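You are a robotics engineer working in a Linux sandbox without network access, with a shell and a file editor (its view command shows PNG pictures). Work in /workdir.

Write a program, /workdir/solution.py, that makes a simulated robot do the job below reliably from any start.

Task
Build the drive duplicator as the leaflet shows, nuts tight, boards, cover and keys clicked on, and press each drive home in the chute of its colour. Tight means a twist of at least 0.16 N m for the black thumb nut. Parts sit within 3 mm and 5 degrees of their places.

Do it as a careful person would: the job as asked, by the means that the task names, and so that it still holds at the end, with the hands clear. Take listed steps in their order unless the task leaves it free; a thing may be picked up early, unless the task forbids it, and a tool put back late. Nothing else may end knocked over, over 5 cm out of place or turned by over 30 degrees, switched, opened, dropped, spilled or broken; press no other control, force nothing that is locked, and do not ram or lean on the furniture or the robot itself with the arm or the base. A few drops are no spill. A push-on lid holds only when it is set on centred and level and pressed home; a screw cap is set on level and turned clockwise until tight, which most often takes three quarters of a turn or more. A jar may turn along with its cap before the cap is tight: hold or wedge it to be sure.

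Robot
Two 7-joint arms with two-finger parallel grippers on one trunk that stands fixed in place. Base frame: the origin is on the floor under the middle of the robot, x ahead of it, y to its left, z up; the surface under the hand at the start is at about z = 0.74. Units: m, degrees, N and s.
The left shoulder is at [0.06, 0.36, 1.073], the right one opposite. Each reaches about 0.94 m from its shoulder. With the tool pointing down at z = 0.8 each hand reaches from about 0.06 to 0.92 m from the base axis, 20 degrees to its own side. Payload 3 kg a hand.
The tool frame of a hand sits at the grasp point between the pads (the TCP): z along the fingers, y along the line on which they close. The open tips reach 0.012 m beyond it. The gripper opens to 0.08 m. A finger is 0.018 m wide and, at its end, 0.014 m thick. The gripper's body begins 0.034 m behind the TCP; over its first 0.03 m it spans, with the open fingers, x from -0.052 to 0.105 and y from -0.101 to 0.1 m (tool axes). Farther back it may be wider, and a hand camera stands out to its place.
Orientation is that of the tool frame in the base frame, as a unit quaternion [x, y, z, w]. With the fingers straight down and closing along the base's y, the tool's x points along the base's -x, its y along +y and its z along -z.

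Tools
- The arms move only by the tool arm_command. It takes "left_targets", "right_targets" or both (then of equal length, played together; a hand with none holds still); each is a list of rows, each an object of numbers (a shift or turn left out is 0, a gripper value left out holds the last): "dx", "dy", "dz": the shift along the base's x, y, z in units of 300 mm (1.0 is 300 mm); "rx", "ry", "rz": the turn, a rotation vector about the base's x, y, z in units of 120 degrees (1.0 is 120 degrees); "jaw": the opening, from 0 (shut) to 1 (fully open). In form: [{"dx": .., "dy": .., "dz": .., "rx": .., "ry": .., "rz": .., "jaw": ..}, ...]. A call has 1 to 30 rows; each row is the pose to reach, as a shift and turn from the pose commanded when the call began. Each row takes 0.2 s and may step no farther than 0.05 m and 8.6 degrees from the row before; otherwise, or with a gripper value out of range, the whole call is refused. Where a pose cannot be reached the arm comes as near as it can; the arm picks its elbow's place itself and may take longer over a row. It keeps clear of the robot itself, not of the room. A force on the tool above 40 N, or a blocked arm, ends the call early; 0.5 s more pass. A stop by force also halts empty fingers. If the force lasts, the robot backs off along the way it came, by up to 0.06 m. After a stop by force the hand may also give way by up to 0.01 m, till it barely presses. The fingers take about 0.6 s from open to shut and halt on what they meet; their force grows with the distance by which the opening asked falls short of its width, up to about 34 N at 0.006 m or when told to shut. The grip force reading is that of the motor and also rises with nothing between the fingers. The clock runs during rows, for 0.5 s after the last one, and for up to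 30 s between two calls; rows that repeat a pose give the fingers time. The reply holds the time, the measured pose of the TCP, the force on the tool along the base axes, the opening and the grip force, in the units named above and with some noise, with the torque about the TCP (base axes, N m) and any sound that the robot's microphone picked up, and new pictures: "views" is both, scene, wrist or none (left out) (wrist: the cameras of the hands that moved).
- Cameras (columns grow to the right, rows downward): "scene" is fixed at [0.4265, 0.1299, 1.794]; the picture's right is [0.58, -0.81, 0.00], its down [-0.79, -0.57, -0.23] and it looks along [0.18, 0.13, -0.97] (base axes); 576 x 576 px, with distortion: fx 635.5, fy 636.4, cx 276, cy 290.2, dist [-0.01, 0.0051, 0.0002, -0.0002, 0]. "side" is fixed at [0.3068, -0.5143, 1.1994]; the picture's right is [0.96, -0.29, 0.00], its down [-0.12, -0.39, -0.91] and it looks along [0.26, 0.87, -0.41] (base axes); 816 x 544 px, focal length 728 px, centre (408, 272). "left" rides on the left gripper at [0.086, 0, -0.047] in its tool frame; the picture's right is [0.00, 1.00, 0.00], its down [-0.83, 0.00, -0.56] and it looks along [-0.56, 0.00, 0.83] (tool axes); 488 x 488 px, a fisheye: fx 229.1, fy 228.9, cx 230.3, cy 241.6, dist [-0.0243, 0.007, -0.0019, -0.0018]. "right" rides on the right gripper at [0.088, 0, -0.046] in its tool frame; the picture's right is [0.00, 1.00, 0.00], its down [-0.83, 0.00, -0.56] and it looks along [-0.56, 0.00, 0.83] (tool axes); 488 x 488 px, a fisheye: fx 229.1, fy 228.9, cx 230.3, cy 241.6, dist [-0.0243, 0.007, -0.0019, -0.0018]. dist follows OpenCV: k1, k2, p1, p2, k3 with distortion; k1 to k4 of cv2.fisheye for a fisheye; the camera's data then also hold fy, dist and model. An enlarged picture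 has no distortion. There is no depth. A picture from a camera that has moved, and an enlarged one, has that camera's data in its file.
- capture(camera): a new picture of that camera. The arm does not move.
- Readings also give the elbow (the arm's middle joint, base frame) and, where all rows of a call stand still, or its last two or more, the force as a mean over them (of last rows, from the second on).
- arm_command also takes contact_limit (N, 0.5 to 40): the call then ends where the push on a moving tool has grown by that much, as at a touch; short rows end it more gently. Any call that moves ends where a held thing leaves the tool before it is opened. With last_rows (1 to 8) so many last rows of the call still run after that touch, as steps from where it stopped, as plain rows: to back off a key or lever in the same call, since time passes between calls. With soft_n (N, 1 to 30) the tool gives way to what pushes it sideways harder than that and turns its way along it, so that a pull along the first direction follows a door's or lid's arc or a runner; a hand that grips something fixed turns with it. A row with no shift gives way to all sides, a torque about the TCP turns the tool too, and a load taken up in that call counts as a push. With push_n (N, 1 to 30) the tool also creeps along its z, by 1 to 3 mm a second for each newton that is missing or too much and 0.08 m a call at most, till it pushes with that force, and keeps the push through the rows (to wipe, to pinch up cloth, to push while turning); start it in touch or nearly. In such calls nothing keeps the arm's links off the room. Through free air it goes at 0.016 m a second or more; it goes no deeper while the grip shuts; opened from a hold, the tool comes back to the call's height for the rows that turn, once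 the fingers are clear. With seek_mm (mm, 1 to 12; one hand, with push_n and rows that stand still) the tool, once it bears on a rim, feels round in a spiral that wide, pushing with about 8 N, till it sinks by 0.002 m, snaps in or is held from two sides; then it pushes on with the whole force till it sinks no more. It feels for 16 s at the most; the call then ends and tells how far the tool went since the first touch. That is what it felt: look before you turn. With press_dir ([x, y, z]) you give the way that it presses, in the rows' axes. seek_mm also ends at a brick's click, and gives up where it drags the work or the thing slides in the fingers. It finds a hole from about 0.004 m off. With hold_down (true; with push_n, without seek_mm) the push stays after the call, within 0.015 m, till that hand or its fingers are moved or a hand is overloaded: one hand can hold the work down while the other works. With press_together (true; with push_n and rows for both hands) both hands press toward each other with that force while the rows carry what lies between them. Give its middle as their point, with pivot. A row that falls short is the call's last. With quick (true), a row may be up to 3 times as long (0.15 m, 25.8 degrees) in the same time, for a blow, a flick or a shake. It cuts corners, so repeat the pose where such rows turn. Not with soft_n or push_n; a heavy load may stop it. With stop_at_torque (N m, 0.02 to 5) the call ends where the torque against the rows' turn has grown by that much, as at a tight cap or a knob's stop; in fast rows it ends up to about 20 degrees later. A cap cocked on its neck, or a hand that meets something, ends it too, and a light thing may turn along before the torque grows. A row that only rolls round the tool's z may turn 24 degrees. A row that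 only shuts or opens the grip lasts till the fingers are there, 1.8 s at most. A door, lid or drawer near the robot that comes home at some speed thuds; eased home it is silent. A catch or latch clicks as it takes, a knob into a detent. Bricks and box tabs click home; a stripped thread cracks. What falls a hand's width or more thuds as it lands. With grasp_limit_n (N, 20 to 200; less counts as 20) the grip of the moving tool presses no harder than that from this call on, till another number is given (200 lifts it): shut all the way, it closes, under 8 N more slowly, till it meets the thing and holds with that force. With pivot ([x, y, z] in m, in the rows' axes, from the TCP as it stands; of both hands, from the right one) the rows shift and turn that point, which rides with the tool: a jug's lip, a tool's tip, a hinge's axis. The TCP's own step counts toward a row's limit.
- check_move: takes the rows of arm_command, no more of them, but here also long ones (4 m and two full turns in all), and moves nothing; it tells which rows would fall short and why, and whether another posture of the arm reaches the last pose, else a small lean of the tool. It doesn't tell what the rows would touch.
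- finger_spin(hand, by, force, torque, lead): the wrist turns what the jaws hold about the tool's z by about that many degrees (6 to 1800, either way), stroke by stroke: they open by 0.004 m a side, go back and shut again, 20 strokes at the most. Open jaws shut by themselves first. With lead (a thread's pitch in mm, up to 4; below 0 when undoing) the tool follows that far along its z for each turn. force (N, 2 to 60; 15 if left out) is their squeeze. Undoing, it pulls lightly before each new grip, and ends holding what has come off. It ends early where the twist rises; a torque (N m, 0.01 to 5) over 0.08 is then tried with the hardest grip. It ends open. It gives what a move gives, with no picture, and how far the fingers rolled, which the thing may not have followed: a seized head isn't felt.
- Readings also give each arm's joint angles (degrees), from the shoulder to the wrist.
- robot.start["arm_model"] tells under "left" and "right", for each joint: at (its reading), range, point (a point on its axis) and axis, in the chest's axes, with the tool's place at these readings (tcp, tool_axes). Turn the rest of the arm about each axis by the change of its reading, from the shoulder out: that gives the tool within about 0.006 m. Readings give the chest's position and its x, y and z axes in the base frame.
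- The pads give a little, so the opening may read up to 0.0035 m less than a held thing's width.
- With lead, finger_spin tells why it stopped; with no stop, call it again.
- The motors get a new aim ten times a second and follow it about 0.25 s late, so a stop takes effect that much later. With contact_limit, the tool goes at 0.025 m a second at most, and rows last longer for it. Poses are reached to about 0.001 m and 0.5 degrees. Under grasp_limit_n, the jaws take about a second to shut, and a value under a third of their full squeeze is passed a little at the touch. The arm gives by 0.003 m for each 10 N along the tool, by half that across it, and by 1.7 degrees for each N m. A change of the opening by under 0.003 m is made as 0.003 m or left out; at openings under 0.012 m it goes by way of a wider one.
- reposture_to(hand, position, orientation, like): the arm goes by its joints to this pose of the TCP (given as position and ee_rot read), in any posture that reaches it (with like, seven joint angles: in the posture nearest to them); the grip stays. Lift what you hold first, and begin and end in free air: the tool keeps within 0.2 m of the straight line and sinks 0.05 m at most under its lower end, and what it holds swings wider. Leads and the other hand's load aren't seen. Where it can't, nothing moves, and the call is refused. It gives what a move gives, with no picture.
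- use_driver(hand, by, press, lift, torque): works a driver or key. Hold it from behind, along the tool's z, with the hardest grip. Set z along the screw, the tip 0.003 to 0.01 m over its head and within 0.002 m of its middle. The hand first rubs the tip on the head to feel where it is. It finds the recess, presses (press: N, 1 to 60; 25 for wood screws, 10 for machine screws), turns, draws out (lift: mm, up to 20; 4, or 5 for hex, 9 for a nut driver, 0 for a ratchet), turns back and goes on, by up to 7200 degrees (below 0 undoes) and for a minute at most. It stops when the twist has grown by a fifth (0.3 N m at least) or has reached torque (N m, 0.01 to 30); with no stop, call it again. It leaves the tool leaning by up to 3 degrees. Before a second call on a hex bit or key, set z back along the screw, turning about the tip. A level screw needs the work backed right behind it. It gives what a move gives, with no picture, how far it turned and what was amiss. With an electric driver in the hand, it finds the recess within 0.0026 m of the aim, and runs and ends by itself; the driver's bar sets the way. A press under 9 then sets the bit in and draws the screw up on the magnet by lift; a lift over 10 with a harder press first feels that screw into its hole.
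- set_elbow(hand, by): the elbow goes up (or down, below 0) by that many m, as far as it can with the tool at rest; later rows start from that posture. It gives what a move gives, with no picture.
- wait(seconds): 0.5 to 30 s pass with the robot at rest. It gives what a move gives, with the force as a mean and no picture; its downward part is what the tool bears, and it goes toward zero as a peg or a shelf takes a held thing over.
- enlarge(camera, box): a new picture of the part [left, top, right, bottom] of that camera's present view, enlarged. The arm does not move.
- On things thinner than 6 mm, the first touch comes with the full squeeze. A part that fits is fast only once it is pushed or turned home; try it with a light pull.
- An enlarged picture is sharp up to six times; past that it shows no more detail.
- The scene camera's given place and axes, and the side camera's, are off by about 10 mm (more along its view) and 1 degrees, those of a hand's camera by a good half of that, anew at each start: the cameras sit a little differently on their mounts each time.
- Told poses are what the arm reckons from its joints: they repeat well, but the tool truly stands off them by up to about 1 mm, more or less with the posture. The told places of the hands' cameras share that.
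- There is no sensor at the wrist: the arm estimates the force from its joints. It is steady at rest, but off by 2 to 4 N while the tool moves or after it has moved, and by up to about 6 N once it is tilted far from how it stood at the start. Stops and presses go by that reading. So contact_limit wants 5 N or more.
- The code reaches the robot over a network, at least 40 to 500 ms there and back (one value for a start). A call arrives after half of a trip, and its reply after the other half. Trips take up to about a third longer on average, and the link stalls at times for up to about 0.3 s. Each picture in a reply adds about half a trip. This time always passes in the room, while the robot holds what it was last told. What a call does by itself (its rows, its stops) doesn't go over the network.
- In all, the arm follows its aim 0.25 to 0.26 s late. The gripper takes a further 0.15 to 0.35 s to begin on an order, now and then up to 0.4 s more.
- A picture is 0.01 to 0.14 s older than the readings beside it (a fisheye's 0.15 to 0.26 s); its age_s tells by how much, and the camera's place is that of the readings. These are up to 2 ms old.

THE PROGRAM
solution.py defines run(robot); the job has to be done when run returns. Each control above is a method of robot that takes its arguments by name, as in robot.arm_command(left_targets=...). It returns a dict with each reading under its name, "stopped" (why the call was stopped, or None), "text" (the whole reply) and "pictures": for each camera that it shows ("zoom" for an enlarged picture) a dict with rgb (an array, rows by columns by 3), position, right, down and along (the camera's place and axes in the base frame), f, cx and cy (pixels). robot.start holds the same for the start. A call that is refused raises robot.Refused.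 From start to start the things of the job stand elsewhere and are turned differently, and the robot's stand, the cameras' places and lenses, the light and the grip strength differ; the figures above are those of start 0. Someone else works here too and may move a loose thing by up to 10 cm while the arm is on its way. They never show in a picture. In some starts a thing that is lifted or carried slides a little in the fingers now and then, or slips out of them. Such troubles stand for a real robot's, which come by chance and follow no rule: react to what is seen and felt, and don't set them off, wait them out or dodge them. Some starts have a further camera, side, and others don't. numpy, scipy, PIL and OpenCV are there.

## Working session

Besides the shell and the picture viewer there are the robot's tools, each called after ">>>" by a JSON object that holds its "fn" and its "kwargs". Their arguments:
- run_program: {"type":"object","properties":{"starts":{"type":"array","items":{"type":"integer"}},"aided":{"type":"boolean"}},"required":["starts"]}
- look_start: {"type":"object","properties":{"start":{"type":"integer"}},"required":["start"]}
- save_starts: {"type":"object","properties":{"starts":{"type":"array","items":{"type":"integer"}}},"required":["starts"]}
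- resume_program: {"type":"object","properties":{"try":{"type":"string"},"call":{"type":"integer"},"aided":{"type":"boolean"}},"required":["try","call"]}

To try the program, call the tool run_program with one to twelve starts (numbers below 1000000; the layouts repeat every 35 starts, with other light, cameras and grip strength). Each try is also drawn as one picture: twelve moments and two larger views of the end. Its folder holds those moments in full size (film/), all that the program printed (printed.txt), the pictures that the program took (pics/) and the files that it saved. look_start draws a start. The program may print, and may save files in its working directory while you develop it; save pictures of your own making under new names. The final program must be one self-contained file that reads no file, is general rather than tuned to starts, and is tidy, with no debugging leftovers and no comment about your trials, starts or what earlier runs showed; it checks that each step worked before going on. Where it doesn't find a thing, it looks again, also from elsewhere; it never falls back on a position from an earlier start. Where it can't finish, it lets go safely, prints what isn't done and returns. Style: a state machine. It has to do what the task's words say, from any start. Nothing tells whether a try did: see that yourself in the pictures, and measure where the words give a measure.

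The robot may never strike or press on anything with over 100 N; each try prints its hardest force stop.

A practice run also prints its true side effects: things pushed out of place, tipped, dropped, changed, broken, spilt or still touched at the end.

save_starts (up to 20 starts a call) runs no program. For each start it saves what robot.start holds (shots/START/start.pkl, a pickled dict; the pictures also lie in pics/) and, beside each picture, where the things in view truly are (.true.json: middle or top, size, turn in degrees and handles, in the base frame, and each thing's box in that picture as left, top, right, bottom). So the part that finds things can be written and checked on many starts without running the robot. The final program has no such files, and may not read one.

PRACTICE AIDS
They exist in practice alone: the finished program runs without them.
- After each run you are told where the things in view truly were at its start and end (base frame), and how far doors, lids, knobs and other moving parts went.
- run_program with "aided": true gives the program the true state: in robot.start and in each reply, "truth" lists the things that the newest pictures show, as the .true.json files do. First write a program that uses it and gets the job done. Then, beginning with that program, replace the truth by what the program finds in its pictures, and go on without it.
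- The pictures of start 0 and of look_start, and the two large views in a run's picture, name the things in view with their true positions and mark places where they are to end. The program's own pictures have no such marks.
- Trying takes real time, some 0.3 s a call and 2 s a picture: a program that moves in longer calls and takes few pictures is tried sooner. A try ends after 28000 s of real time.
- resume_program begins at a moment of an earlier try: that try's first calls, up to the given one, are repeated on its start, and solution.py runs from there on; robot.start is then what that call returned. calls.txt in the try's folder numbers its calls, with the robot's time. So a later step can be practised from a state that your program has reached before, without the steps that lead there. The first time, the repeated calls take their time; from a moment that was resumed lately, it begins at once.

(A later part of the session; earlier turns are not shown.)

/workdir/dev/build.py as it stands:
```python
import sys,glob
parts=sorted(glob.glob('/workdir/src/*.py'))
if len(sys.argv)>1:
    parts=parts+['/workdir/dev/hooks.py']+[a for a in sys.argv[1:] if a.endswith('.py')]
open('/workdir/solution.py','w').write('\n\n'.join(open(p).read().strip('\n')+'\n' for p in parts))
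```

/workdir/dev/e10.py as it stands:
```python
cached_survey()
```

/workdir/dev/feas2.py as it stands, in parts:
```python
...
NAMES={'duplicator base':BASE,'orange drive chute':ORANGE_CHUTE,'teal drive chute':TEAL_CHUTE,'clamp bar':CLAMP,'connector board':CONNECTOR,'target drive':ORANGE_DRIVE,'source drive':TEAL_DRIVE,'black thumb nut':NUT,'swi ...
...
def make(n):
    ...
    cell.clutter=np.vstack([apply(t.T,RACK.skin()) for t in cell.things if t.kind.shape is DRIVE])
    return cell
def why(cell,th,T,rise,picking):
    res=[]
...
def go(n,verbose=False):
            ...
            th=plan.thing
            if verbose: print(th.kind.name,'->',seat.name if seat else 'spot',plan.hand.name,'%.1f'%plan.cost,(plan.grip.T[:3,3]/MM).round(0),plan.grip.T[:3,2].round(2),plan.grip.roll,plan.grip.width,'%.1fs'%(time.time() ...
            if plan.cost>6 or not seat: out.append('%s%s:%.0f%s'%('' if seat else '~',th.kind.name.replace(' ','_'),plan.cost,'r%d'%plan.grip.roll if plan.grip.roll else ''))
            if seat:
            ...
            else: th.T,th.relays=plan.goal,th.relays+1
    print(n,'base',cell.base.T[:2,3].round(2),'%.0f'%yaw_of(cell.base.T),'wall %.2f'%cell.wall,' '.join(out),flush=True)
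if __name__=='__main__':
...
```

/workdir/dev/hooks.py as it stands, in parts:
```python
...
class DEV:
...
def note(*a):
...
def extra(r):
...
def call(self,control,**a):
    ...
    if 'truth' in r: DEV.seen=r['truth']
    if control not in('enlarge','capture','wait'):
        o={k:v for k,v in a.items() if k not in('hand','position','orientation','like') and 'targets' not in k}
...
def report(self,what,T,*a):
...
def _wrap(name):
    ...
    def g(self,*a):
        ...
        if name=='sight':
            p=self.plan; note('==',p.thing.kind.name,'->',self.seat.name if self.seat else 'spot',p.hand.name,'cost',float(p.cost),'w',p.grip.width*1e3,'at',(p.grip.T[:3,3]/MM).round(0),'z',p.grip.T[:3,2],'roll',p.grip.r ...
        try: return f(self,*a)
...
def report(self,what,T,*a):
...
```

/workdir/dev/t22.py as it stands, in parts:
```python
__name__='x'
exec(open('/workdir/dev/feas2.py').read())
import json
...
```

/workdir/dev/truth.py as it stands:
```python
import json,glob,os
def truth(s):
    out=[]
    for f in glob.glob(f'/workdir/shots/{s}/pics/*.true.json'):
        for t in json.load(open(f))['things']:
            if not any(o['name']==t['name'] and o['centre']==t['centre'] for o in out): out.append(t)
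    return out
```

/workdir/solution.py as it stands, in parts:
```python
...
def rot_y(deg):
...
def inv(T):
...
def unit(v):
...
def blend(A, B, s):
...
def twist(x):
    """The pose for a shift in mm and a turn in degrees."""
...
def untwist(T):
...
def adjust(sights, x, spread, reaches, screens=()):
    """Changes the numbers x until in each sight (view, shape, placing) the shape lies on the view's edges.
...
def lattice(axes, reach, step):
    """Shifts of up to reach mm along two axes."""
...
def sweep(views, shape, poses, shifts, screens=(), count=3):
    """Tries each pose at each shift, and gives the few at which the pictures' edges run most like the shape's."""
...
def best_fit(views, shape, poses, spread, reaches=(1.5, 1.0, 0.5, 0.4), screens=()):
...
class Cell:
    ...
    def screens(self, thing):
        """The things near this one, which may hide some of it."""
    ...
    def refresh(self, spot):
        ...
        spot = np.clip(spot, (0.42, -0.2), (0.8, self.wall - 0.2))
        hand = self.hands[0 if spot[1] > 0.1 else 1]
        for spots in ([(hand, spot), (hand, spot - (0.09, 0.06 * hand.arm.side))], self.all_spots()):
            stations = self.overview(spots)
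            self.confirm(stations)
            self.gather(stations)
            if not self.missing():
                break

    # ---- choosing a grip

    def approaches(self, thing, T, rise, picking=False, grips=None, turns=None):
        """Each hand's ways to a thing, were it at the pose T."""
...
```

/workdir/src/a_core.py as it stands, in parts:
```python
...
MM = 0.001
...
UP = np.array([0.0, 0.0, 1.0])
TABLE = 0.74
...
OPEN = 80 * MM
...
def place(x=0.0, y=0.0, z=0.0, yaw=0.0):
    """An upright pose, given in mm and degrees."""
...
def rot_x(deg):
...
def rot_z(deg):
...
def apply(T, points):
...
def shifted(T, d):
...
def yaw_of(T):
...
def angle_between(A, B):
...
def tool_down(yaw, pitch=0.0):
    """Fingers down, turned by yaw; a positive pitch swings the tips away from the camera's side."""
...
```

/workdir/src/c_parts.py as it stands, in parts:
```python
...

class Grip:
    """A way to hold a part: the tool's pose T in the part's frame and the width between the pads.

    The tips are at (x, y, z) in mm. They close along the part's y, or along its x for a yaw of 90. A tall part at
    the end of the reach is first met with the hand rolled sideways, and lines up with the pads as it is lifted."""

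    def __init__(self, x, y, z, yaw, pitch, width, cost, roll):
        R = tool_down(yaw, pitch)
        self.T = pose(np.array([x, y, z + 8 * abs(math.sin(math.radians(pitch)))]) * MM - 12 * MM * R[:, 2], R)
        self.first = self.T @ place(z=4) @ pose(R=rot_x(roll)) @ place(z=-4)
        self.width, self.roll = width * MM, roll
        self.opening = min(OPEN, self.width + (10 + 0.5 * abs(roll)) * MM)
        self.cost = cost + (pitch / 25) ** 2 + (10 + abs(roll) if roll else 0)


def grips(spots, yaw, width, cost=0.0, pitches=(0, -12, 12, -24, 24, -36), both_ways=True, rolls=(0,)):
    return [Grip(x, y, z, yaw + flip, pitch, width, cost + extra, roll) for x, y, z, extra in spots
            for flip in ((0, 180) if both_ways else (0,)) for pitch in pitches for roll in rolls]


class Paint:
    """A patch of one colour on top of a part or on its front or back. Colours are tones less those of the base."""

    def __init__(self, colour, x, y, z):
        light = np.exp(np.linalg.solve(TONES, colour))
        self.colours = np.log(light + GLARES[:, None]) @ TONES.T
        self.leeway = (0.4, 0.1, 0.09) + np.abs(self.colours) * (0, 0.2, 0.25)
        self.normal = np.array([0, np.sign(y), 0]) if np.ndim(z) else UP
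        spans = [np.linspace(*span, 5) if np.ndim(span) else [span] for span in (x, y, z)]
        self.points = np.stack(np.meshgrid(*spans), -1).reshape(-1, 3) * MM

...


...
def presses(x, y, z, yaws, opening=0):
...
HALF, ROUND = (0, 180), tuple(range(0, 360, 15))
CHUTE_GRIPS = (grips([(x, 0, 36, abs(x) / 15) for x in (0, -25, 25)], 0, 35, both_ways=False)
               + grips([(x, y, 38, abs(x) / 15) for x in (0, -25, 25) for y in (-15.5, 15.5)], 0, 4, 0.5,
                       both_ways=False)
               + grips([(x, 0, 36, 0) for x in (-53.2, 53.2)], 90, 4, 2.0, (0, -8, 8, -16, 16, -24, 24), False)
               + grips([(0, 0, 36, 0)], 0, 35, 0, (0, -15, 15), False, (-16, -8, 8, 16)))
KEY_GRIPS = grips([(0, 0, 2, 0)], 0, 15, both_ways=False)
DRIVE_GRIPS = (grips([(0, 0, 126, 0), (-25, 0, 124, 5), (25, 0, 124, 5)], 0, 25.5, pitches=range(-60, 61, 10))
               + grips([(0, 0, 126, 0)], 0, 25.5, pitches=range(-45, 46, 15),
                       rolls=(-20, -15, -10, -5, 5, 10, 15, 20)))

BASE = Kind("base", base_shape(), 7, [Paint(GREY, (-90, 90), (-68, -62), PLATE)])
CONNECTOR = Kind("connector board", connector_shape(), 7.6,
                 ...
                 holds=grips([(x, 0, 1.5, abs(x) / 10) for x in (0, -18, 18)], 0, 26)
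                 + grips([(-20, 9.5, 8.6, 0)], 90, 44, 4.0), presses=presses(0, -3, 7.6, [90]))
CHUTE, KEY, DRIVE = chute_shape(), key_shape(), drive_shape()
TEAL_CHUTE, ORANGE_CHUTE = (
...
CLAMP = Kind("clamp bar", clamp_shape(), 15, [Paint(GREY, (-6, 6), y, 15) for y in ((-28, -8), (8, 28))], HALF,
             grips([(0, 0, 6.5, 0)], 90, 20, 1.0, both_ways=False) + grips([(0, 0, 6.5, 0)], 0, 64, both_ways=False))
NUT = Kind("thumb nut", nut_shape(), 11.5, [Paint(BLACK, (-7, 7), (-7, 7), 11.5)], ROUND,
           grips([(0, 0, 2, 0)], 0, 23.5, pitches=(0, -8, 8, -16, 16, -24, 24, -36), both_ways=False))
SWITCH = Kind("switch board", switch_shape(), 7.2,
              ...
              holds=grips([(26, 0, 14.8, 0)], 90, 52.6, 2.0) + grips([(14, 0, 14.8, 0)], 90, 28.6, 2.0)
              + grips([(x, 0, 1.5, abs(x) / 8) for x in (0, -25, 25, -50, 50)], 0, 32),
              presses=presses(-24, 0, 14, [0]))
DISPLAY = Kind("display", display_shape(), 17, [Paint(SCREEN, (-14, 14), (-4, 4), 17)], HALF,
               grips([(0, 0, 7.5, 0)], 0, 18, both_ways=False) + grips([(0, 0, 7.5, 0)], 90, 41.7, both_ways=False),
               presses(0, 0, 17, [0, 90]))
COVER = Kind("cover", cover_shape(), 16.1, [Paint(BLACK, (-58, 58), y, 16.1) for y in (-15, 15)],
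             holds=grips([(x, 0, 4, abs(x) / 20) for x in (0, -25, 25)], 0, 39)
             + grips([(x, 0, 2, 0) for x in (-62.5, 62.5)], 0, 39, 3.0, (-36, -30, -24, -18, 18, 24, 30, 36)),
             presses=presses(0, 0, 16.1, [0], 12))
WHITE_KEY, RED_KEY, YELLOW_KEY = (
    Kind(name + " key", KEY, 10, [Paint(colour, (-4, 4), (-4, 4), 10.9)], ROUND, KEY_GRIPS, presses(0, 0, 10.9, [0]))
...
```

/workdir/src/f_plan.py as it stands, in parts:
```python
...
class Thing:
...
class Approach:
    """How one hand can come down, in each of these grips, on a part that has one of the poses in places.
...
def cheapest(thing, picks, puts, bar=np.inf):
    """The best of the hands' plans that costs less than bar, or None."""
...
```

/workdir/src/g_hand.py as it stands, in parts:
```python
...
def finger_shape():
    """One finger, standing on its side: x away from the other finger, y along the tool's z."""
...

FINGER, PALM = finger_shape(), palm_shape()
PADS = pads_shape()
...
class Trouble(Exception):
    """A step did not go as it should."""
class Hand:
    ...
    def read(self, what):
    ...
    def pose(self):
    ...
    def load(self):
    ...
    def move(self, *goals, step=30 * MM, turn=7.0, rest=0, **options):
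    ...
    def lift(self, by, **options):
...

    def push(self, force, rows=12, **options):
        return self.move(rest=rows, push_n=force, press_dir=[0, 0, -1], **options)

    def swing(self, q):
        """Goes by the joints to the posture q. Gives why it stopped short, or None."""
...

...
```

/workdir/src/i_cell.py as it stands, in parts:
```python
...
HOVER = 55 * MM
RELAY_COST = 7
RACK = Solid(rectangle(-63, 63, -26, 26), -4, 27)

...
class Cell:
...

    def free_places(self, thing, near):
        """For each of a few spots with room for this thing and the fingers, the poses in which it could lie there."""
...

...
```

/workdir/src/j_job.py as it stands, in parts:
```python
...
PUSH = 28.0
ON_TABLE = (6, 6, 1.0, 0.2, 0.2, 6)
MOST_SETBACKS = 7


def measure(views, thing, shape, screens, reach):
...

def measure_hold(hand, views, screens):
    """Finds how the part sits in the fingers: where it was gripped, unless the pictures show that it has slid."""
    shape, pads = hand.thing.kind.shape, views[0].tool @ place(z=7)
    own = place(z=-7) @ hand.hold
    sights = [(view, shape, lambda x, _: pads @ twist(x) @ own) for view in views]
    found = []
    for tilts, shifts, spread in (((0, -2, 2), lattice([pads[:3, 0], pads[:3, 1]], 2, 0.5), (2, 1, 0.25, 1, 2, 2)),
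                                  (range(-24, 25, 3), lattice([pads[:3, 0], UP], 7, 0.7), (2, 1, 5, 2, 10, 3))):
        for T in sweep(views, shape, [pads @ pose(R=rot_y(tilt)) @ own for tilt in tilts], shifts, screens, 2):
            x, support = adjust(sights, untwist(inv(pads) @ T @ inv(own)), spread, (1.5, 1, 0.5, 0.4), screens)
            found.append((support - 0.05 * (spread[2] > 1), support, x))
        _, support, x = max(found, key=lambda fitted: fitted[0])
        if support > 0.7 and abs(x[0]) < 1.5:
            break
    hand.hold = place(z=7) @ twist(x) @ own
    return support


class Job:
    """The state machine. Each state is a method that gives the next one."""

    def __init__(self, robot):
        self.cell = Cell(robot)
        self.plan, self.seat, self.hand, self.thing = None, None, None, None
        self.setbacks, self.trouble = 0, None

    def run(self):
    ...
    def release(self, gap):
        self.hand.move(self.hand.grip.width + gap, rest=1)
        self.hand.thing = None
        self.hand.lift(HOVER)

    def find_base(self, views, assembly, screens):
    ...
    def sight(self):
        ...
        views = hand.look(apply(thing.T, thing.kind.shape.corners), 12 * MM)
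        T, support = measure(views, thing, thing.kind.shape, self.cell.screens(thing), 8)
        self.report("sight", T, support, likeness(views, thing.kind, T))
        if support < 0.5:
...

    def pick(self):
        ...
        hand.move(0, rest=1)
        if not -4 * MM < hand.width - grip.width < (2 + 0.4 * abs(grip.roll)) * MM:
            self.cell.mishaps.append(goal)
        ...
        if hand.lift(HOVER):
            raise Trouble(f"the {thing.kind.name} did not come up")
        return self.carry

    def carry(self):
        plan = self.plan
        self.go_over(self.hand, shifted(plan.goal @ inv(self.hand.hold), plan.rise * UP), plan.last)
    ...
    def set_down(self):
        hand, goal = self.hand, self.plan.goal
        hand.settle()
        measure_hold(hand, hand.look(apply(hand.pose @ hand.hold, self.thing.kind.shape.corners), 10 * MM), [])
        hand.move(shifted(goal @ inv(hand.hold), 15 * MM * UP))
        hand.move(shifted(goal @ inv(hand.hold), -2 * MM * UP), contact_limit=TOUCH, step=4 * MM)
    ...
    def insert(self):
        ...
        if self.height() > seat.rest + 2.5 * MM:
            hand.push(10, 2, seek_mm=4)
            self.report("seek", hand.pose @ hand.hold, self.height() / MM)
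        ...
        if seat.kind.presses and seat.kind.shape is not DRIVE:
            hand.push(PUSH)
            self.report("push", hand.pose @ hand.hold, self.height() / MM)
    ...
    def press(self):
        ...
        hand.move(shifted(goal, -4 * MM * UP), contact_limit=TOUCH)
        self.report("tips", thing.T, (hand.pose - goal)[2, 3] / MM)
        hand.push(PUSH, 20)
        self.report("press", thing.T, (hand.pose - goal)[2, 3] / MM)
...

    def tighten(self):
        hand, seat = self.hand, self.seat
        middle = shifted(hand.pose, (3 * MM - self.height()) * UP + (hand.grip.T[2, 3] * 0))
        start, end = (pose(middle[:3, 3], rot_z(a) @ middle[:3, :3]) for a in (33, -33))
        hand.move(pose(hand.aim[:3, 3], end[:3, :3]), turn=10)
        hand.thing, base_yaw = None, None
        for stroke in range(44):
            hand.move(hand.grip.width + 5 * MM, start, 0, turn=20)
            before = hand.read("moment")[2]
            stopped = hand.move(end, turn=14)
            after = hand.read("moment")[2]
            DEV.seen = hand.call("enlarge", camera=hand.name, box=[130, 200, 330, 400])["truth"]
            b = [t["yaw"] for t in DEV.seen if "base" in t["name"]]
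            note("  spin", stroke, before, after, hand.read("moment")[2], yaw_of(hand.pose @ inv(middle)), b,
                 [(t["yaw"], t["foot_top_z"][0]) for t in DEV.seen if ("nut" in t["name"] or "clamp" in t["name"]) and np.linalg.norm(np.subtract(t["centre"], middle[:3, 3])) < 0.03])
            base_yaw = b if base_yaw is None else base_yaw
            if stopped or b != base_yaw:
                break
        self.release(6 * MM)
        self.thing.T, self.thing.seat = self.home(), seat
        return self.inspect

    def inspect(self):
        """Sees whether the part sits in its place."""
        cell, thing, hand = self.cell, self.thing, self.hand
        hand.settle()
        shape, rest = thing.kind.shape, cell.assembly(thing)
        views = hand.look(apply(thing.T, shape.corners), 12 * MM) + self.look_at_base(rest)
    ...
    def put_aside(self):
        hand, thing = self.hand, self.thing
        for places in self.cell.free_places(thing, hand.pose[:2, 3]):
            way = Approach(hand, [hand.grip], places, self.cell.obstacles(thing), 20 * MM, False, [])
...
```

```bash
cd /workdir
python3 - <<'EOF'
p='/workdir/src/c_parts.py'; s=open(p).read()
a=s.index('class Grip:'); b=s.index('class Paint:')
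s=s[:a]+'''class Grip:
    """A way to hold a part: the tool's pose T in the part's frame and the width between the pads.

    The tips are at (x, y, z) in mm. They close along the part's y, or along its x for a yaw of 90. Where reach or room
    is short, the hand meets the part askew, at the pose `first`. The part then lines up with the pads more or less."""

    def __init__(self, x, y, z, yaw, pitch, width, cost, roll, skew):
        R, slant = tool_down(yaw, pitch), math.radians(math.hypot(roll, skew))
        self.T = pose(np.array([x, y, z + 8 * abs(math.sin(math.radians(pitch)))]) * MM - 12 * MM * R[:, 2], R)
        self.first = pose(apply(self.T, 4 * MM * UP), rot_z(skew) @ R @ rot_x(roll)) @ place(z=-4)
        self.width, self.askew = width * MM, slant > 0
        self.widest = (width + 18 * math.sin(slant)) / math.cos(slant) * MM
        self.opening = min(OPEN, self.widest + 10 * MM)
        tips = [(u * 9 * MM, v * (self.opening / 2 + 13 * MM), 12 * MM) for u in (-1, 1) for v in (-1, 1)]
        self.first[2, 3] += max(0.0, 0.5 * MM - apply(self.first, tips)[:, 2].min())
        self.cost = cost + (pitch / 25) ** 2 + (6 + abs(roll) + abs(skew) / 4) * self.askew


def grips(spots, yaw, width, cost=0.0, pitches=(0, -12, 12, -18, -24, 24, -36), both_ways=True, slants=((0, 0),)):
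    return [Grip(x, y, z, yaw + flip, pitch, width, cost + extra, *slant) for x, y, z, extra in spots
            for flip in ((0, 180) if both_ways else (0,)) for pitch in pitches for slant in slants]


def askew(spots, yaw, width, rolls, skews=(), pitches=(0, -15, 15, -30, 30), both_ways=False):
    rolls, skews = ([0] + [sign * angle for angle in angles for sign in (-1, 1)] for angles in (rolls, skews))
    return grips(spots, yaw, width, 0, pitches, both_ways, [(roll, skew) for roll in rolls for skew in skews][1:])


'''+s[b:]
a=s.index('CHUTE_GRIPS = '); b=s.index('BASE = Kind')
s=s[:a]+'''CHUTE_GRIPS = (grips([(x, 0, 36, abs(x) / 15) for x in (0, -25, 25)], 0, 35, both_ways=False)
               + grips([(x, y, 38, abs(x) / 15) for x in (0, -25, 25) for y in (-15.5, 15.5)], 0, 4, 0.5,
                       both_ways=False)
               + grips([(x, 0, 36, 0) for x in (-53.2, 53.2)], 90, 4, 2.0, (0, -8, 8, -16, 16), False)
               + grips([(x, 0, 39, 0) for x in (-53.2, 53.2)], 90, 4, 2.0, (-24, 24, -30, 30), False)
               + askew([(0, 0, 36, 0)], 0, 35, (8, 16, 24)))
KEY_GRIPS = grips([(0, 0, 2, 0)], 0, 15, both_ways=False) + askew([(0, 0, 2, 0)], 0, 15, [8])
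DRIVE_GRIPS = (grips([(0, 0, 126, 0), (-25, 0, 124, 5), (25, 0, 124, 5)], 0, 25.5, pitches=range(-60, 61, 10))
               + askew([(0, 0, 126, 0)], 0, 25.5, (5, 10, 15, 20, 25), (), range(-45, 46, 15), True))

'''+s[b:]
s=s.replace('''grips([(0, 0, 6.5, 0)], 90, 20, 1.0, both_ways=False) + grips([(0, 0, 6.5, 0)], 0, 64, both_ways=False))''',
'''grips([(0, 0, 6.5, 0)], 90, 20, 1.0, both_ways=False) + grips([(0, 0, 6.5, 0)], 0, 64, both_ways=False)
             + askew([(0, 0, 6.5, 0)], 90, 20, [8], [20]))''')
s=s.replace('''pitches=(0, -8, 8, -16, 16, -24, 24, -36), both_ways=False))''','''pitches=(0, -8, 8, -16, 16, -24, 24, -30, -36, -42), both_ways=False)
           + askew([(0, 0, 2, 0)], 0, 23.5, [8]))''')
s=s.replace('''(0, -25, 25, -50, 50)], 0, 32),
''','''(0, -25, 25, -50, 50)], 0, 32)
              + askew([(2, 0, 13, 0)], 0, 4.6, (8, 16), (20, 40), both_ways=True),
''')
s=s.replace('''grips([(0, 0, 7.5, 0)], 90, 41.7, both_ways=False),
               presses(0, 0, 17, [0, 90]))''','''grips([(0, 0, 7.5, 0)], 90, 41.7, both_ways=False)
               + askew([(0, 0, 7.5, 0)], 0, 18, [8], (20, 35)), presses(0, 0, 17, [0, 90]))''')
s=s.replace('''(-36, -30, -24, -18, 18, 24, 30, 36)),
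''','''(-36, -30, -24, -18, 18, 24, 30, 36))
             + askew([(0, 0, 4, 0), (-40, 0, 4, 2), (40, 0, 4, 2)], 0, 39, [8], [20], both_ways=True),
''')
s=s.replace('''                 + grips([(-20, 9.5, 8.6, 0)], 90, 44, 4.0), presses=presses(0, -3, 7.6, [90]))''','''                 + grips([(-20, 9.5, 8.6, 0)], 90, 44, 4.0)
                 + askew([(-8, 9.5, 8.6, 0)], 0, 4.2, [8], [20], both_ways=True), presses=presses(0, -3, 7.6, [90]))''')
open(p,'w').write(s)

p='/workdir/src/i_cell.py'; s=open(p).read()
a=s.index('    def free_places(')
s=s[:a]+'''    def free_places(self, thing):
        """For each of a few spots with room for this thing and the fingers, the poses in which it could lie there.

        Low parts go where both hands reach. A drive goes near the robot, as far from all else as can be."""
        radius = np.linalg.norm(thing.kind.shape.corners[:, :2], axis=1).max()
        grid = np.stack(np.meshgrid(np.arange(NEAR_EDGE + radius, 0.78, 0.02), np.arange(-0.4, self.wall - 0.12, 0.02)),
                        -1).reshape(-1, 2)
        room = cKDTree(self.obstacles(thing).points[:, :2]).query(grid)[0] - radius
        near, enough = ((0.35, -0.1), 0.11) if thing.kind.shape is DRIVE else ((0.5, 0.12), 0.045)
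        order = np.argsort(np.linalg.norm(grid - near, axis=1) - 8 * np.minimum(room, enough))
        spots = []
        for i in order[room[order] > 5 * MM]:
            if len(spots) < 6 and all(np.linalg.norm(grid[i] - spot) > 0.07 for spot in spots):
                spots.append(grid[i])
        yaws = {1: range(0, 360, 45), 2: range(0, 180, 30)}.get(len(thing.kind.turns), [0])
        return [[pose((*spot, TABLE), rot_z(yaw)) for yaw in yaws] for spot in spots]

    def relay(self, thing, picks, puts, bar):
        """The first of two moves, together cheaper than bar, that take a thing to its seat by way of a free spot."""
        best = None
        if not cheapest(thing, picks, picks, bar) or not cheapest(thing, puts, puts, bar):
            return None
        for places in self.free_places(thing):
            for T in places:
                second = cheapest(thing, self.approaches(thing, T, HOVER, True), puts, bar - RELAY_COST)
                first = second and cheapest(thing, picks, self.approaches(thing, T, 20 * MM),
                                            bar - RELAY_COST - second.cost)
                if first:
                    best, bar = first, RELAY_COST + first.cost + second.cost
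            if best:
                best.cost = bar
                break
        return best

    def seatings(self, thing, seat):
        """Each hand's ways to set a thing into a seat. A nut is turned with the hand upright, from a fixed start."""
        puts = self.approaches(thing, shifted(self.base.T @ seat.T, seat.rest * UP), seat.entry - seat.rest + 10 * MM,
                               turns=HALF if seat.kind is NUT else None)
        for put in puts:
            put.costs[[grip.askew and seat.kind.shape is not DRIVE for grip in put.grips]] = np.inf
            put.costs[1:] += np.inf if seat.kind is NUT else 0
        return puts

    def fitting(self, seats):
        """The best next move toward filling one of these seats: its cost, its plan, and the seat if it ends there."""
        best, pairs = (np.inf, None, None), []
        for seat in seats:
            for thing in self.things:
                if thing.kind is seat.kind and not thing.seat:
                    pairs.append((thing, self.approaches(thing, thing.T, HOVER, True), self.seatings(thing, seat)))
                    plan = cheapest(*pairs[-1], best[0])
                    best = (plan.cost, plan, seat) if plan else best
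        for thing, picks, puts in pairs:
            plan = best[0] > RELAY_COST + 2 and thing.relays < MOST_RELAYS and self.relay(thing, picks, puts, best[0])
            best = (plan.cost, plan, None) if plan else best
        return best

    def aside(self, thing):
        """The plan that takes a thing to a free spot, or None."""
        picks = self.approaches(thing, thing.T, HOVER, True)
        for places in self.free_places(thing):
            plan = cheapest(thing, picks, [Approach(hand, thing.kind.grips, places, self.obstacles(thing), 20 * MM,
                                                    False, []) for hand in self.hands])
            if plan:
                return plan
        return None

    def plan(self, seats):
        """The next move and the seat in which it ends, if any. Drives that block the way are set aside first."""
        cost, plan, seat = self.fitting(seats)
        drives = [thing for thing in self.things
                  if thing.kind.shape is DRIVE and not thing.seat and thing.relays < MOST_RELAYS]
        if cost > ASIDE_COST and seats[0].kind.shape is not DRIVE:
            for blockers in [[drive] for drive in drives] + [drives] * (len(drives) > 1):
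                trial = copy.copy(self)
                trial.things = [thing for thing in self.things if thing not in blockers]
                if trial.fitting(seats)[0] < cost - ASIDE_COST:
                    plans = [found for found in map(self.aside, blockers) if found]
                    if plans:
                        return min(plans, key=lambda found: found.cost), None
        return plan, seat
'''
s=s.replace("RELAY_COST = 7\n","NEAR_EDGE = 0.335\nRELAY_COST, ASIDE_COST, MOST_RELAYS = 7, 25, 3\n")
open(p,'w').write(s)

p='/workdir/dev/feas2.py'; s=open(p).read()
s=s.replace("'r%d'%plan.grip.roll if plan.grip.roll else ''","'/%d'%angle_between(plan.grip.T,plan.grip.first) if plan.grip.askew else ''").replace("plan.grip.roll,","plan.grip.askew,")
s=s.replace("    return cell\n","""    import hashlib,os
    st=cell.hands[0].robot.start
    f='/workdir/dev/cache/%s.pkl'%hashlib.md5(repr(np.round(np.r_[st['left_position'],st['right_position'],st['pictures']['scene']['position']],3).tolist()).encode()).hexdigest()[:10]
    if os.path.exists(f):
        C=pickle.load(open(f,'rb')); K={k.name:k for k in NAMES.values()}; est=[Thing(K[n],T) for n,T in C['things']]
        for t in th:
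            c=[e for e in est if e.kind is t.kind]
            if not c: print('   survey missed',t.kind.name); continue
            e=min(c,key=lambda e:np.linalg.norm(e.T[:3,3]-t.T[:3,3]))
            if not alike(t.kind,e.T,t.T,5*MM,4): print('   survey off',t.kind.name,(e.T[:3,3]-t.T[:3,3])*1e3,yaw_of(e.T)-yaw_of(t.T))
        cell.base,*cell.things=est; cell.clutter,cell.wall=C['clutter'],C['wall']; cell.cached=True
        if cell.missing(): print('   missing',[k.name for k in cell.missing()])
    return cell
""").replace("'wall %.2f'%cell.wall,","'wall %.2f'%cell.wall,'*' if hasattr(cell,'cached') else '',")
open(p,'w').write(s)
EOF
export OMP_NUM_THREADS=1 OPENBLAS_NUM_THREADS=1; time (python3 dev/feas2.py 0 1 2 3 4 5 6 10 15 > /tmp/f1.txt 2>&1 &  python3 dev/feas2.py 17 20 23 27 30 33 > /tmp/f2.txt 2>&1; wait); cat /tmp/f1.txt /tmp/f2.txt
```

```text
0 base [0.64 0.28] -87 wall 0.70 * ~connector_board:17 ~teal_drive:0 ~thumb_nut:25/7 ~switch_board:17 cover:8
   survey off orange drive [ 1.605 -4.836  0.27 ] -1.6378429960340952
1 base [0.68 0.13] -92 wall 0.54 * ~clamp_bar:11 ~thumb_nut:8 cover:8 teal_drive:21/9
   survey off connector board [-265.019  142.833    0.012] -87.36386658075062
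   missing ['connector board']
2 base [0.66 0.13] -94 wall 0.55 * FAIL:rear_connector_board ~clamp_bar:11 ~cover:15 cover:8 teal_drive:22/9
   survey off orange drive [ 0.684 -4.959 -2.926] -1.1046333545522202
3 base [0.63 0.14] 98 wall 0.60 * ~clamp_bar:11 ~display:10 ~cover:15 cover:8
4 base [0.61 0.11] -19 wall 0.55 * cover:9 ~teal_drive:14
5 base [0.64 0.15] -90 wall 0.59 * ~orange_drive:0 ~clamp_bar:10 ~thumb_nut:8 cover:8
   survey off orange drive [ 0.471  5.786 -2.908] 0.24692862417376205
   survey off teal drive [  1.159 -10.892  -0.095] 0.3503065566767418
6 base [0.59 0.12] -95 wall 0.55 * ~thumb_nut:8 ~cover:15 cover:8
10 base [0.67 0.14] -90 wall 0.60  teal_chute:6 cover:8 teal_drive:31/20
15 base [0.52 0.1 ] -60 wall 0.55  connector_board:6 ~thumb_nut:8 ~display:27/34 ~cover:31/20 cover:8
    pick thumb nut [ 0.917 -0.148] yaw -128 far [0.996, 0.883] n 9 ok 0
       right links -13 hand -16 [-6.  0. 16.] w24 [ 0.51  0.07 -0.86] [('rack', -16), ('teal drive', -15)]
       right links -5 hand -22 [ 7.  0. 16.] w24 [ 0.54  0.22 -0.81] [('teal drive', -21), ('orange drive', -5)]
    put thumb nut [0.675 0.085] yaw -90 far [0.674, 0.759] n 741 ok 508
       left links 64 hand 11 [ 0.  0. 14.] w24 [-0. -0. -1.] [('clamp bar', 11), ('base', 17)]
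       left links 64 hand 11 [ 0.  0. 14.] w24 [-0. -0. -1.] [('clamp bar', 11), ('orange chute', 17)]
17 base [0.65 0.17] -90 wall 0.60  FAIL:right_thumb_nut ~cover:15 cover:8
    pick display [0.717 0.546] yaw -30 far [0.683, 1.119] n 131 ok 0
       left links 26 hand -2 [-0. -5. 22.] w42 [ 0.2   0.35 -0.91] [('wall', -2), ('display', 8)]
       left links 26 hand -3 [-3.  0. 21.] w18 [-0.11  0.23 -0.97] [('wall', -3), ('display', 6)]
    put display [0.6   0.207] yaw -90 far [0.561, 0.783] n 206 ok 138
       right links 57 hand 6 [ 0.  0. 20.] w18 [ 0.  0. -1.] [('orange chute', 3), ('teal chute', 11)]
       right links 57 hand 6 [ 0.  0. 20.] w18 [ 0.  0. -1.] [('orange chute', -1), ('teal chute', 11)]
20 base [0.65 0.17] -90 wall 0.60  ~thumb_nut:8 ~orange_drive:1 ~teal_drive:2 ~thumb_nut:12 FAIL:display cover:8
23 base [0.67 0.13] -87 wall 0.55  ~clamp_bar:11 ~cover:27/20 cover:8
27 base [0.63 0.17] -94 wall 0.60  ~orange_drive:1 ~teal_drive:1 ~thumb_nut:12 cover:8 ~red_key:23/7
30 base [0.67 0.09] -93 wall 0.55  ~thumb_nut:8 cover:8 teal_drive:14/4
33 base [0.69 0.23] -92 wall 0.65  ~clamp_bar:21/20 cover:8
real	4m24.442s
user	6m33.117s
sys	0m0.298s
```

```bash
cd /workdir && python3 - <<'EOF'
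p='/workdir/src/c_parts.py'; s=open(p).read()
s=s.replace('''+ askew([(0, 0, 7.5, 0)], 0, 18, [8], (20, 35)), presses(0, 0, 17, [0, 90]))''','''+ askew([(0, 0, 7.5, 0)], 0, 18, [8], (20, 35)) + askew([(0, 0, 7.5, 0)], 90, 41.7, (), (12, 24)),
               presses(0, 0, 17, [0, 90]))''')
s=s.replace("pitches=(0, -15, 15, -30, 30), both_ways=False):","pitches=(0, -12, 12, -24, 24, -36), both_ways=False):")
open(p,'w').write(s)

p='/workdir/src/g_hand.py'; s=open(p).read()
a=s.index('    def push(self'); b=s.index('    def swing(')
s=s[:a]+'''    def push(self, force):
        """Presses down harder and harder, until a click or this force, and eases off again.

        The arm gives outward under the load, so its aim is led inward as it goes down."""
        start, idle, depth = self.aim, self.read("ft_force")[2], 0.0
        down = 0.28 * unit((self.arm.shoulder - start[:3, 3]) * [1, 1, 0]) - UP
        while not self.clicks and depth < 35 * MM:
            missing = force - (self.read("ft_force")[2] - np.clip(idle, -3, 3))
            depth += np.clip(missing, 1, 12) * GIVE
            if self.move(shifted(start, depth * down), step=2 * MM, rest=2) or missing < 1:
                break
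        self.move(pose(self.pose[:3, 3], start[:3, :3]), step=4 * MM, rest=1)

    def feel(self):
        """Bears lightly on the part and feels round for the way in. The stop at the end renews the arm's aim."""
        self.move(rest=2, push_n=10, press_dir=[0, 0, -1], seek_mm=4)

'''+s[b:]
s=s.replace("FINGER, PALM = finger_shape()","GIVE = 0.4 * MM\nFINGER, PALM = finger_shape()")
open(p,'w').write(s)

p='/workdir/src/j_job.py'; s=open(p).read()
a=s.index('def measure_hold('); b=s.index('class Job:')
s=s[:a]+'''def measure_hold(hand, views, screens):
    """Finds how the part sits in the fingers: where it was gripped, unless the pictures show that it has slid."""
    shape, grip, tool = hand.thing.kind.shape, hand.grip, views[0].tool
    pads, across = tool @ place(z=7), tool[:3, :2].T
    if grip.askew:
        holds = [hand.hold] + [inv(blend(grip.first, grip.T, share)) for share in np.linspace(0, 1, 13)]
        poses = sweep(views, shape, [tool @ hold for hold in holds], lattice(across, 4, 0.8), screens)
        T, support = best_fit(views, shape, poses, (2, 2, 2, 2, 2, 2), screens=screens)
        hand.hold = inv(tool) @ T
        return support
    own = place(z=-7) @ hand.hold
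    sights = [(view, shape, lambda x, _: pads @ twist(x) @ own) for view in views]
    found = []
    for tilts, shifts, spread in (((0, -2, 2), lattice(across, 2, 0.5), (2, 1, 0.25, 1, 2, 2)),
                                  (range(-24, 25, 3), lattice([across[0], UP], 7, 0.7), (2, 1, 5, 2, 10, 3))):
        for T in sweep(views, shape, [pads @ pose(R=rot_y(tilt)) @ own for tilt in tilts], shifts, screens, 2):
            x, support = adjust(sights, untwist(inv(pads) @ T @ inv(own)), spread, (1.5, 1, 0.5, 0.4), screens)
            found.append((support - 0.05 * (spread[2] > 1), support, x))
        _, support, x = max(found, key=lambda fitted: fitted[0])
        if support > 0.7 and abs(x[0]) < 1.5:
            break
    hand.hold = place(z=7) @ twist(x) @ own
    return support


'''+s[b:]
s=s.replace('''        self.hand.move(self.hand.grip.width + gap, rest=1)
        self.hand.thing = None
        self.hand.lift(HOVER)
''','''        hand = self.hand
        hand.move(max(hand.width, hand.grip.width) + gap, rest=1)
        hand.thing = None
        hand.move(hand.aim @ place(z=-4), step=4 * MM)
        hand.lift(HOVER)

    def look_at_load(self):
        hand = self.hand
        hand.settle()
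        return hand.look(apply(hand.pose @ hand.hold, self.thing.kind.shape.corners), 10 * MM)
''')
s=s.replace('''        T, support = measure(views, thing, thing.kind.shape, self.cell.screens(thing), 8)
''','''        T, support = measure(views, thing, thing.kind.shape, self.cell.screens(thing), 12)
''')
s=s.replace('''        if not -4 * MM < hand.width - grip.width < (2 + 0.4 * abs(grip.roll)) * MM:''','''        if not max(0.5 * MM, grip.width - 4 * MM) < hand.width < grip.widest + 2 * MM:''')
s=s.replace('''            raise Trouble(f"the {thing.kind.name} did not come up")
''','''            raise Trouble(f"the {thing.kind.name} did not come up")
        if grip.askew:
            own = measure_hold(hand, self.look_at_load(), [])
            self.report("gauge", hand.pose @ hand.hold, own, untwist(hand.hold @ hand.grip.T))
''')
s=s.replace('''        hand.settle()
        measure_hold(hand, hand.look(apply(hand.pose @ hand.hold, self.thing.kind.shape.corners), 10 * MM), [])
''','''        own = measure_hold(hand, self.look_at_load(), [])
        self.report("down", hand.pose @ hand.hold, own, untwist(hand.hold @ hand.grip.T))
''')
s=s.replace('''            hand.settle()
            views = hand.look(apply(hand.pose @ hand.hold, shape.corners), 10 * MM) + self.look_at_base(assembly)
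''','''            views = self.look_at_load() + self.look_at_base(assembly)
''')
s=s.replace("hand.push(10, 2, seek_mm=4)","hand.feel()")
s=s.replace("hand.push(PUSH, 20)","hand.push(PUSH)")
s=s.replace("        self.report(\"tips\"","        hand.settle()\n        self.report(\"tips\"")
s=s.replace("self.cell.free_places(thing, hand.pose[:2, 3])","self.cell.free_places(thing)")
a=s.index('    def tighten(self):'); b=s.index('    def inspect(self):')
s=s[:a]+'''    def tighten(self):
        """Runs the nut down in strokes that keep the fingers off the chutes, until the pads slip round it.

        The twist is told both by the arm's torque and by how far the wrist stays behind its aim."""
        hand, seat = self.hand, self.seat
        end = shifted(hand.aim @ place(yaw=SWING / 2), -5 * MM * UP)
        hand.move(shifted(end, 5 * MM * UP), turn=10)
        hand.thing, readings, turned, twists = None, [], 0, np.zeros(1)
        while len(twists) < 4 or twists[-4:].mean() < TIGHT or twists[-4] < TIGHT / 2:
            stroke = 10 if twists[-1] > TIGHT * 0.75 else SWING if turned < RUN_DOWN else 22
            hand.move(hand.grip.width + 5 * MM, end @ place(yaw=-stroke), 0, turn=20)
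            if hand.move(end, turn=14, rest=1) or turned > 1.6 * RUN_DOWN:
                raise Trouble(f"the {seat.name} did not come tight")
            turned += stroke
            readings.append((hand.read("moment")[2] + yaw_of(hand.pose @ inv(end)) / WRIST_GIVE) / 2)
            twists = np.array(readings) - np.median(readings[:25]) if len(readings) > 12 else twists
            if turned > 1900:
                DEV.seen = hand.call("enlarge", camera=hand.name, box=[130, 200, 330, 400]).get("truth", [])
                note("  spin", turned, stroke, hand.read("moment")[2], yaw_of(hand.pose @ inv(end)), float(twists[-1]),
                     [t["yaw"] for t in DEV.seen if "base" in t["name"]],
                     [(t["yaw"], t["foot_top_z"][0]) for t in DEV.seen if ("nut" in t["name"] or "clamp" in t["name"]) and np.linalg.norm(np.subtract(t["centre"], end[:3, 3])) < 0.03])
        hand.move(hand.grip.width + 5 * MM, end @ place(yaw=-SWING / 2), turn=20)
        hand.lift(HOVER)
        self.thing.T, self.thing.seat = self.home(), seat
        return self.inspect

'''+s[b:]
s=s.replace("MOST_SETBACKS = 7\n","MOST_SETBACKS = 7\nSWING, RUN_DOWN, TIGHT, WRIST_GIVE = 66, 2040, 0.2, 1.7\n")
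open(p,'w').write(s)
p='/workdir/dev/hooks.py'; s=open(p).read()
s=s.replace("'roll',p.grip.roll,","'askew',round(angle_between(p.grip.T,p.grip.first)),")
s=s.replace("    if control not in('enlarge','capture','wait'):","    if control not in('enlarge','capture','wait') and (DEV.tag!='tighten' or extra(r)):")
open(p,'w').write(s)
EOF
python3 dev/build.py dev/e10.py; python3 -c "import ast;ast.parse(open('solution.py').read())"
```

```text
(no output)
```

>>> {"fn": "run_program", "kwargs": {"starts": [1,3,6], "aided": true}}

```text
start 1: the program ran to its end; ended at 1374 s after 896 calls; force stops 1, the hardest at 40 N; side effects: none; picture: runs/020_start1/film.png
truly, at the start (base frame, m): duplicator base middle [0.68, 0.134, 0.759], turned -92.0 degrees; orange drive chute middle [0.81, 0.105, 0.766], turned -92.0 degrees; teal drive chute middle [0.868, 0.083, 0.766], turned -89.0 degrees; clamp bar middle [0.775, 0.327, 0.747], turned 164.0 degrees; clamp bar middle [0.824, 0.479, 0.747], turned -25.0 degrees; connector board middle [0.518, -0.105, 0.747], turned 140.0 degrees; target drive middle [0.809, -0.122, 0.817], turned -73.0 degrees; connector board middle [0.524, 0.032, 0.747], turned -107.0 degrees; source drive middle [0.858, -0.107, 0.817], turned -73.0 degrees; black thumb nut middle [0.719, -0.058, 0.746], turned -22.0 degrees; black thumb nut middle [0.814, -0.241, 0.746], turned 39.0 degrees; switch board middle [0.535, 0.313, 0.751], turned -155.0 degrees; display module middle [0.64, 0.418, 0.748], turned -58.0 degrees; switch cover middle [0.527, 0.185, 0.748], turned -90.0 degrees; white key cap middle [0.821, 0.375, 0.746], turned 112.0 degrees; red key cap middle [0.704, 0.338, 0.746], turned -166.0 degrees
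truly, at the end (base frame, m): duplicator base middle [0.679, 0.134, 0.759], turned -92.0 degrees; orange drive chute middle [0.684, 0.134, 0.776], turned -92.0 degrees; teal drive chute middle [0.728, 0.132, 0.776], turned -92.0 degrees; clamp bar middle [0.703, 0.045, 0.758], turned -94.0 degrees; clamp bar middle [0.71, 0.221, 0.758], turned -94.0 degrees; connector board middle [0.728, 0.132, 0.757], turned -92.0 degrees; target drive middle [0.684, 0.134, 0.832], turned -92.0 degrees; connector board middle [0.684, 0.134, 0.757], turned -92.0 degrees; source drive middle [0.728, 0.132, 0.832], turned -92.0 degrees; black thumb nut middle [0.703, 0.045, 0.772], turned -140.0 degrees; black thumb nut middle [0.71, 0.221, 0.772], turned -45.0 degrees; switch board middle [0.632, 0.136, 0.761], turned -92.0 degrees; display module middle [0.634, 0.17, 0.767], turned -92.0 degrees; switch cover middle [0.632, 0.136, 0.758], turned -92.0 degrees; white key cap middle [0.632, 0.134, 0.773], turned -56.0 degrees; red key cap middle [0.631, 0.11, 0.773], turned 103.0 degrees

start 3: the program ran to its end; ended at 1028 s after 843 calls; force stops 0; side effects: dup keys is still touched; picture: runs/020_start3/film.png
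truly, at the start (base frame, m): duplicator base middle [0.628, 0.144, 0.759], turned 98.0 degrees; orange drive chute middle [0.767, 0.166, 0.766], turned -98.0 degrees; teal drive chute middle [0.835, 0.192, 0.766], turned -92.0 degrees; clamp bar middle [0.647, 0.307, 0.747], turned 111.0 degrees; clamp bar middle [0.413, 0.336, 0.747], turned 164.0 degrees; connector board middle [0.49, 0.084, 0.747], turned 89.0 degrees; target drive middle [0.759, -0.029, 0.817], turned -84.0 degrees; connector board middle [0.465, -0.117, 0.747], turned -73.0 degrees; source drive middle [0.811, -0.023, 0.817], turned -84.0 degrees; black thumb nut middle [0.678, -0.032, 0.746], turned 41.0 degrees; black thumb nut middle [0.388, 0.052, 0.746], turned 99.0 degrees; switch board middle [0.576, 0.426, 0.751], turned 11.0 degrees; display module middle [0.655, 0.532, 0.748], turned -170.0 degrees; switch cover middle [0.433, 0.265, 0.748], turned 1.0 degrees; white key cap middle [0.813, 0.332, 0.746], turned -114.0 degrees; red key cap middle [0.735, 0.345, 0.746], turned 131.0 degrees
truly, at the end (base frame, m): duplicator base middle [0.627, 0.144, 0.759], turned 98.0 degrees; orange drive chute middle [0.622, 0.144, 0.776], turned -82.0 degrees; teal drive chute middle [0.578, 0.138, 0.776], turned 98.0 degrees; clamp bar middle [0.612, 0.054, 0.758], turned 96.0 degrees; clamp bar middle [0.589, 0.227, 0.758], turned 95.0 degrees; connector board middle [0.578, 0.138, 0.757], turned 99.0 degrees; target drive middle [0.759, -0.029, 0.817], turned -84.0 degrees; connector board middle [0.622, 0.144, 0.757], turned 98.0 degrees; source drive middle [0.811, -0.023, 0.817], turned -84.0 degrees; black thumb nut middle [0.588, 0.228, 0.772], turned -101.0 degrees; black thumb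 nut middle [0.612, 0.054, 0.772], turned 80.0 degrees; switch board middle [0.674, 0.152, 0.777], turned 98.0 degrees; display module middle [0.655, 0.532, 0.748], turned -170.0 degrees; switch cover middle [0.433, 0.265, 0.748], turned 1.0 degrees; white key cap middle [0.813, 0.332, 0.746], turned -114.0 degrees; red key cap middle [0.735, 0.345, 0.746], turned 131.0 degrees
Stopped: the base is not where it was
Not done: switch board, display, cover, white key, red key, yellow key, teal drive, orange drive

start 6: the program ran to its end; ended at 1265 s after 836 calls; force stops 0; side effects: none; picture: runs/020_start6/film.png
truly, at the start (base frame, m): duplicator base middle [0.591, 0.118, 0.759], turned -95.0 degrees; orange drive chute middle [0.727, 0.111, 0.766], turned -83.0 degrees; teal drive chute middle [0.81, 0.119, 0.766], turned -79.0 degrees; clamp bar middle [0.814, 0.363, 0.747], turned -174.0 degrees; clamp bar middle [0.705, 0.265, 0.747], turned -75.0 degrees; connector board middle [0.564, -0.118, 0.747], turned 61.0 degrees; target drive middle [0.742, -0.098, 0.817], turned -94.0 degrees; connector board middle [0.439, 0.091, 0.747], turned -44.0 degrees; source drive middle [0.793, -0.102, 0.817], turned -94.0 degrees; black thumb nut middle [0.461, 0.017, 0.746], turned -126.0 degrees; black thumb nut middle [0.664, -0.144, 0.746], turned 114.0 degrees; switch board middle [0.385, 0.37, 0.751], turned -1.0 degrees; display module middle [0.745, 0.325, 0.748], turned -94.0 degrees; switch cover middle [0.572, 0.325, 0.748], turned 93.0 degrees; white key cap middle [0.638, -0.074, 0.746], turned 5.0 degrees; red key cap middle [0.416, 0.254, 0.746], turned -48.0 degrees
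truly, at the end (base frame, m): duplicator base middle [0.59, 0.118, 0.759], turned -95.0 degrees; orange drive chute middle [0.595, 0.117, 0.776], turned -95.0 degrees; teal drive chute middle [0.639, 0.113, 0.776], turned 85.0 degrees; clamp bar middle [0.625, 0.203, 0.758], turned 83.0 degrees; clamp bar middle [0.609, 0.028, 0.758], turned -96.0 degrees; connector board middle [0.639, 0.114, 0.757], turned -95.0 degrees; target drive middle [0.595, 0.118, 0.832], turned -96.0 degrees; connector board middle [0.595, 0.118, 0.757], turned -96.0 degrees; source drive middle [0.639, 0.114, 0.832], turned -96.0 degrees; black thumb nut middle [0.609, 0.028, 0.772], turned -170.0 degrees; black thumb nut middle [0.625, 0.203, 0.772], turned -171.0 degrees; switch board middle [0.543, 0.122, 0.761], turned -96.0 degrees; display module middle [0.546, 0.156, 0.767], turned -95.0 degrees; switch cover middle [0.543, 0.122, 0.758], turned -95.0 degrees; white key cap middle [0.543, 0.12, 0.773], turned 71.0 degrees; red key cap middle [0.541, 0.097, 0.773], turned -131.0 degrees
```

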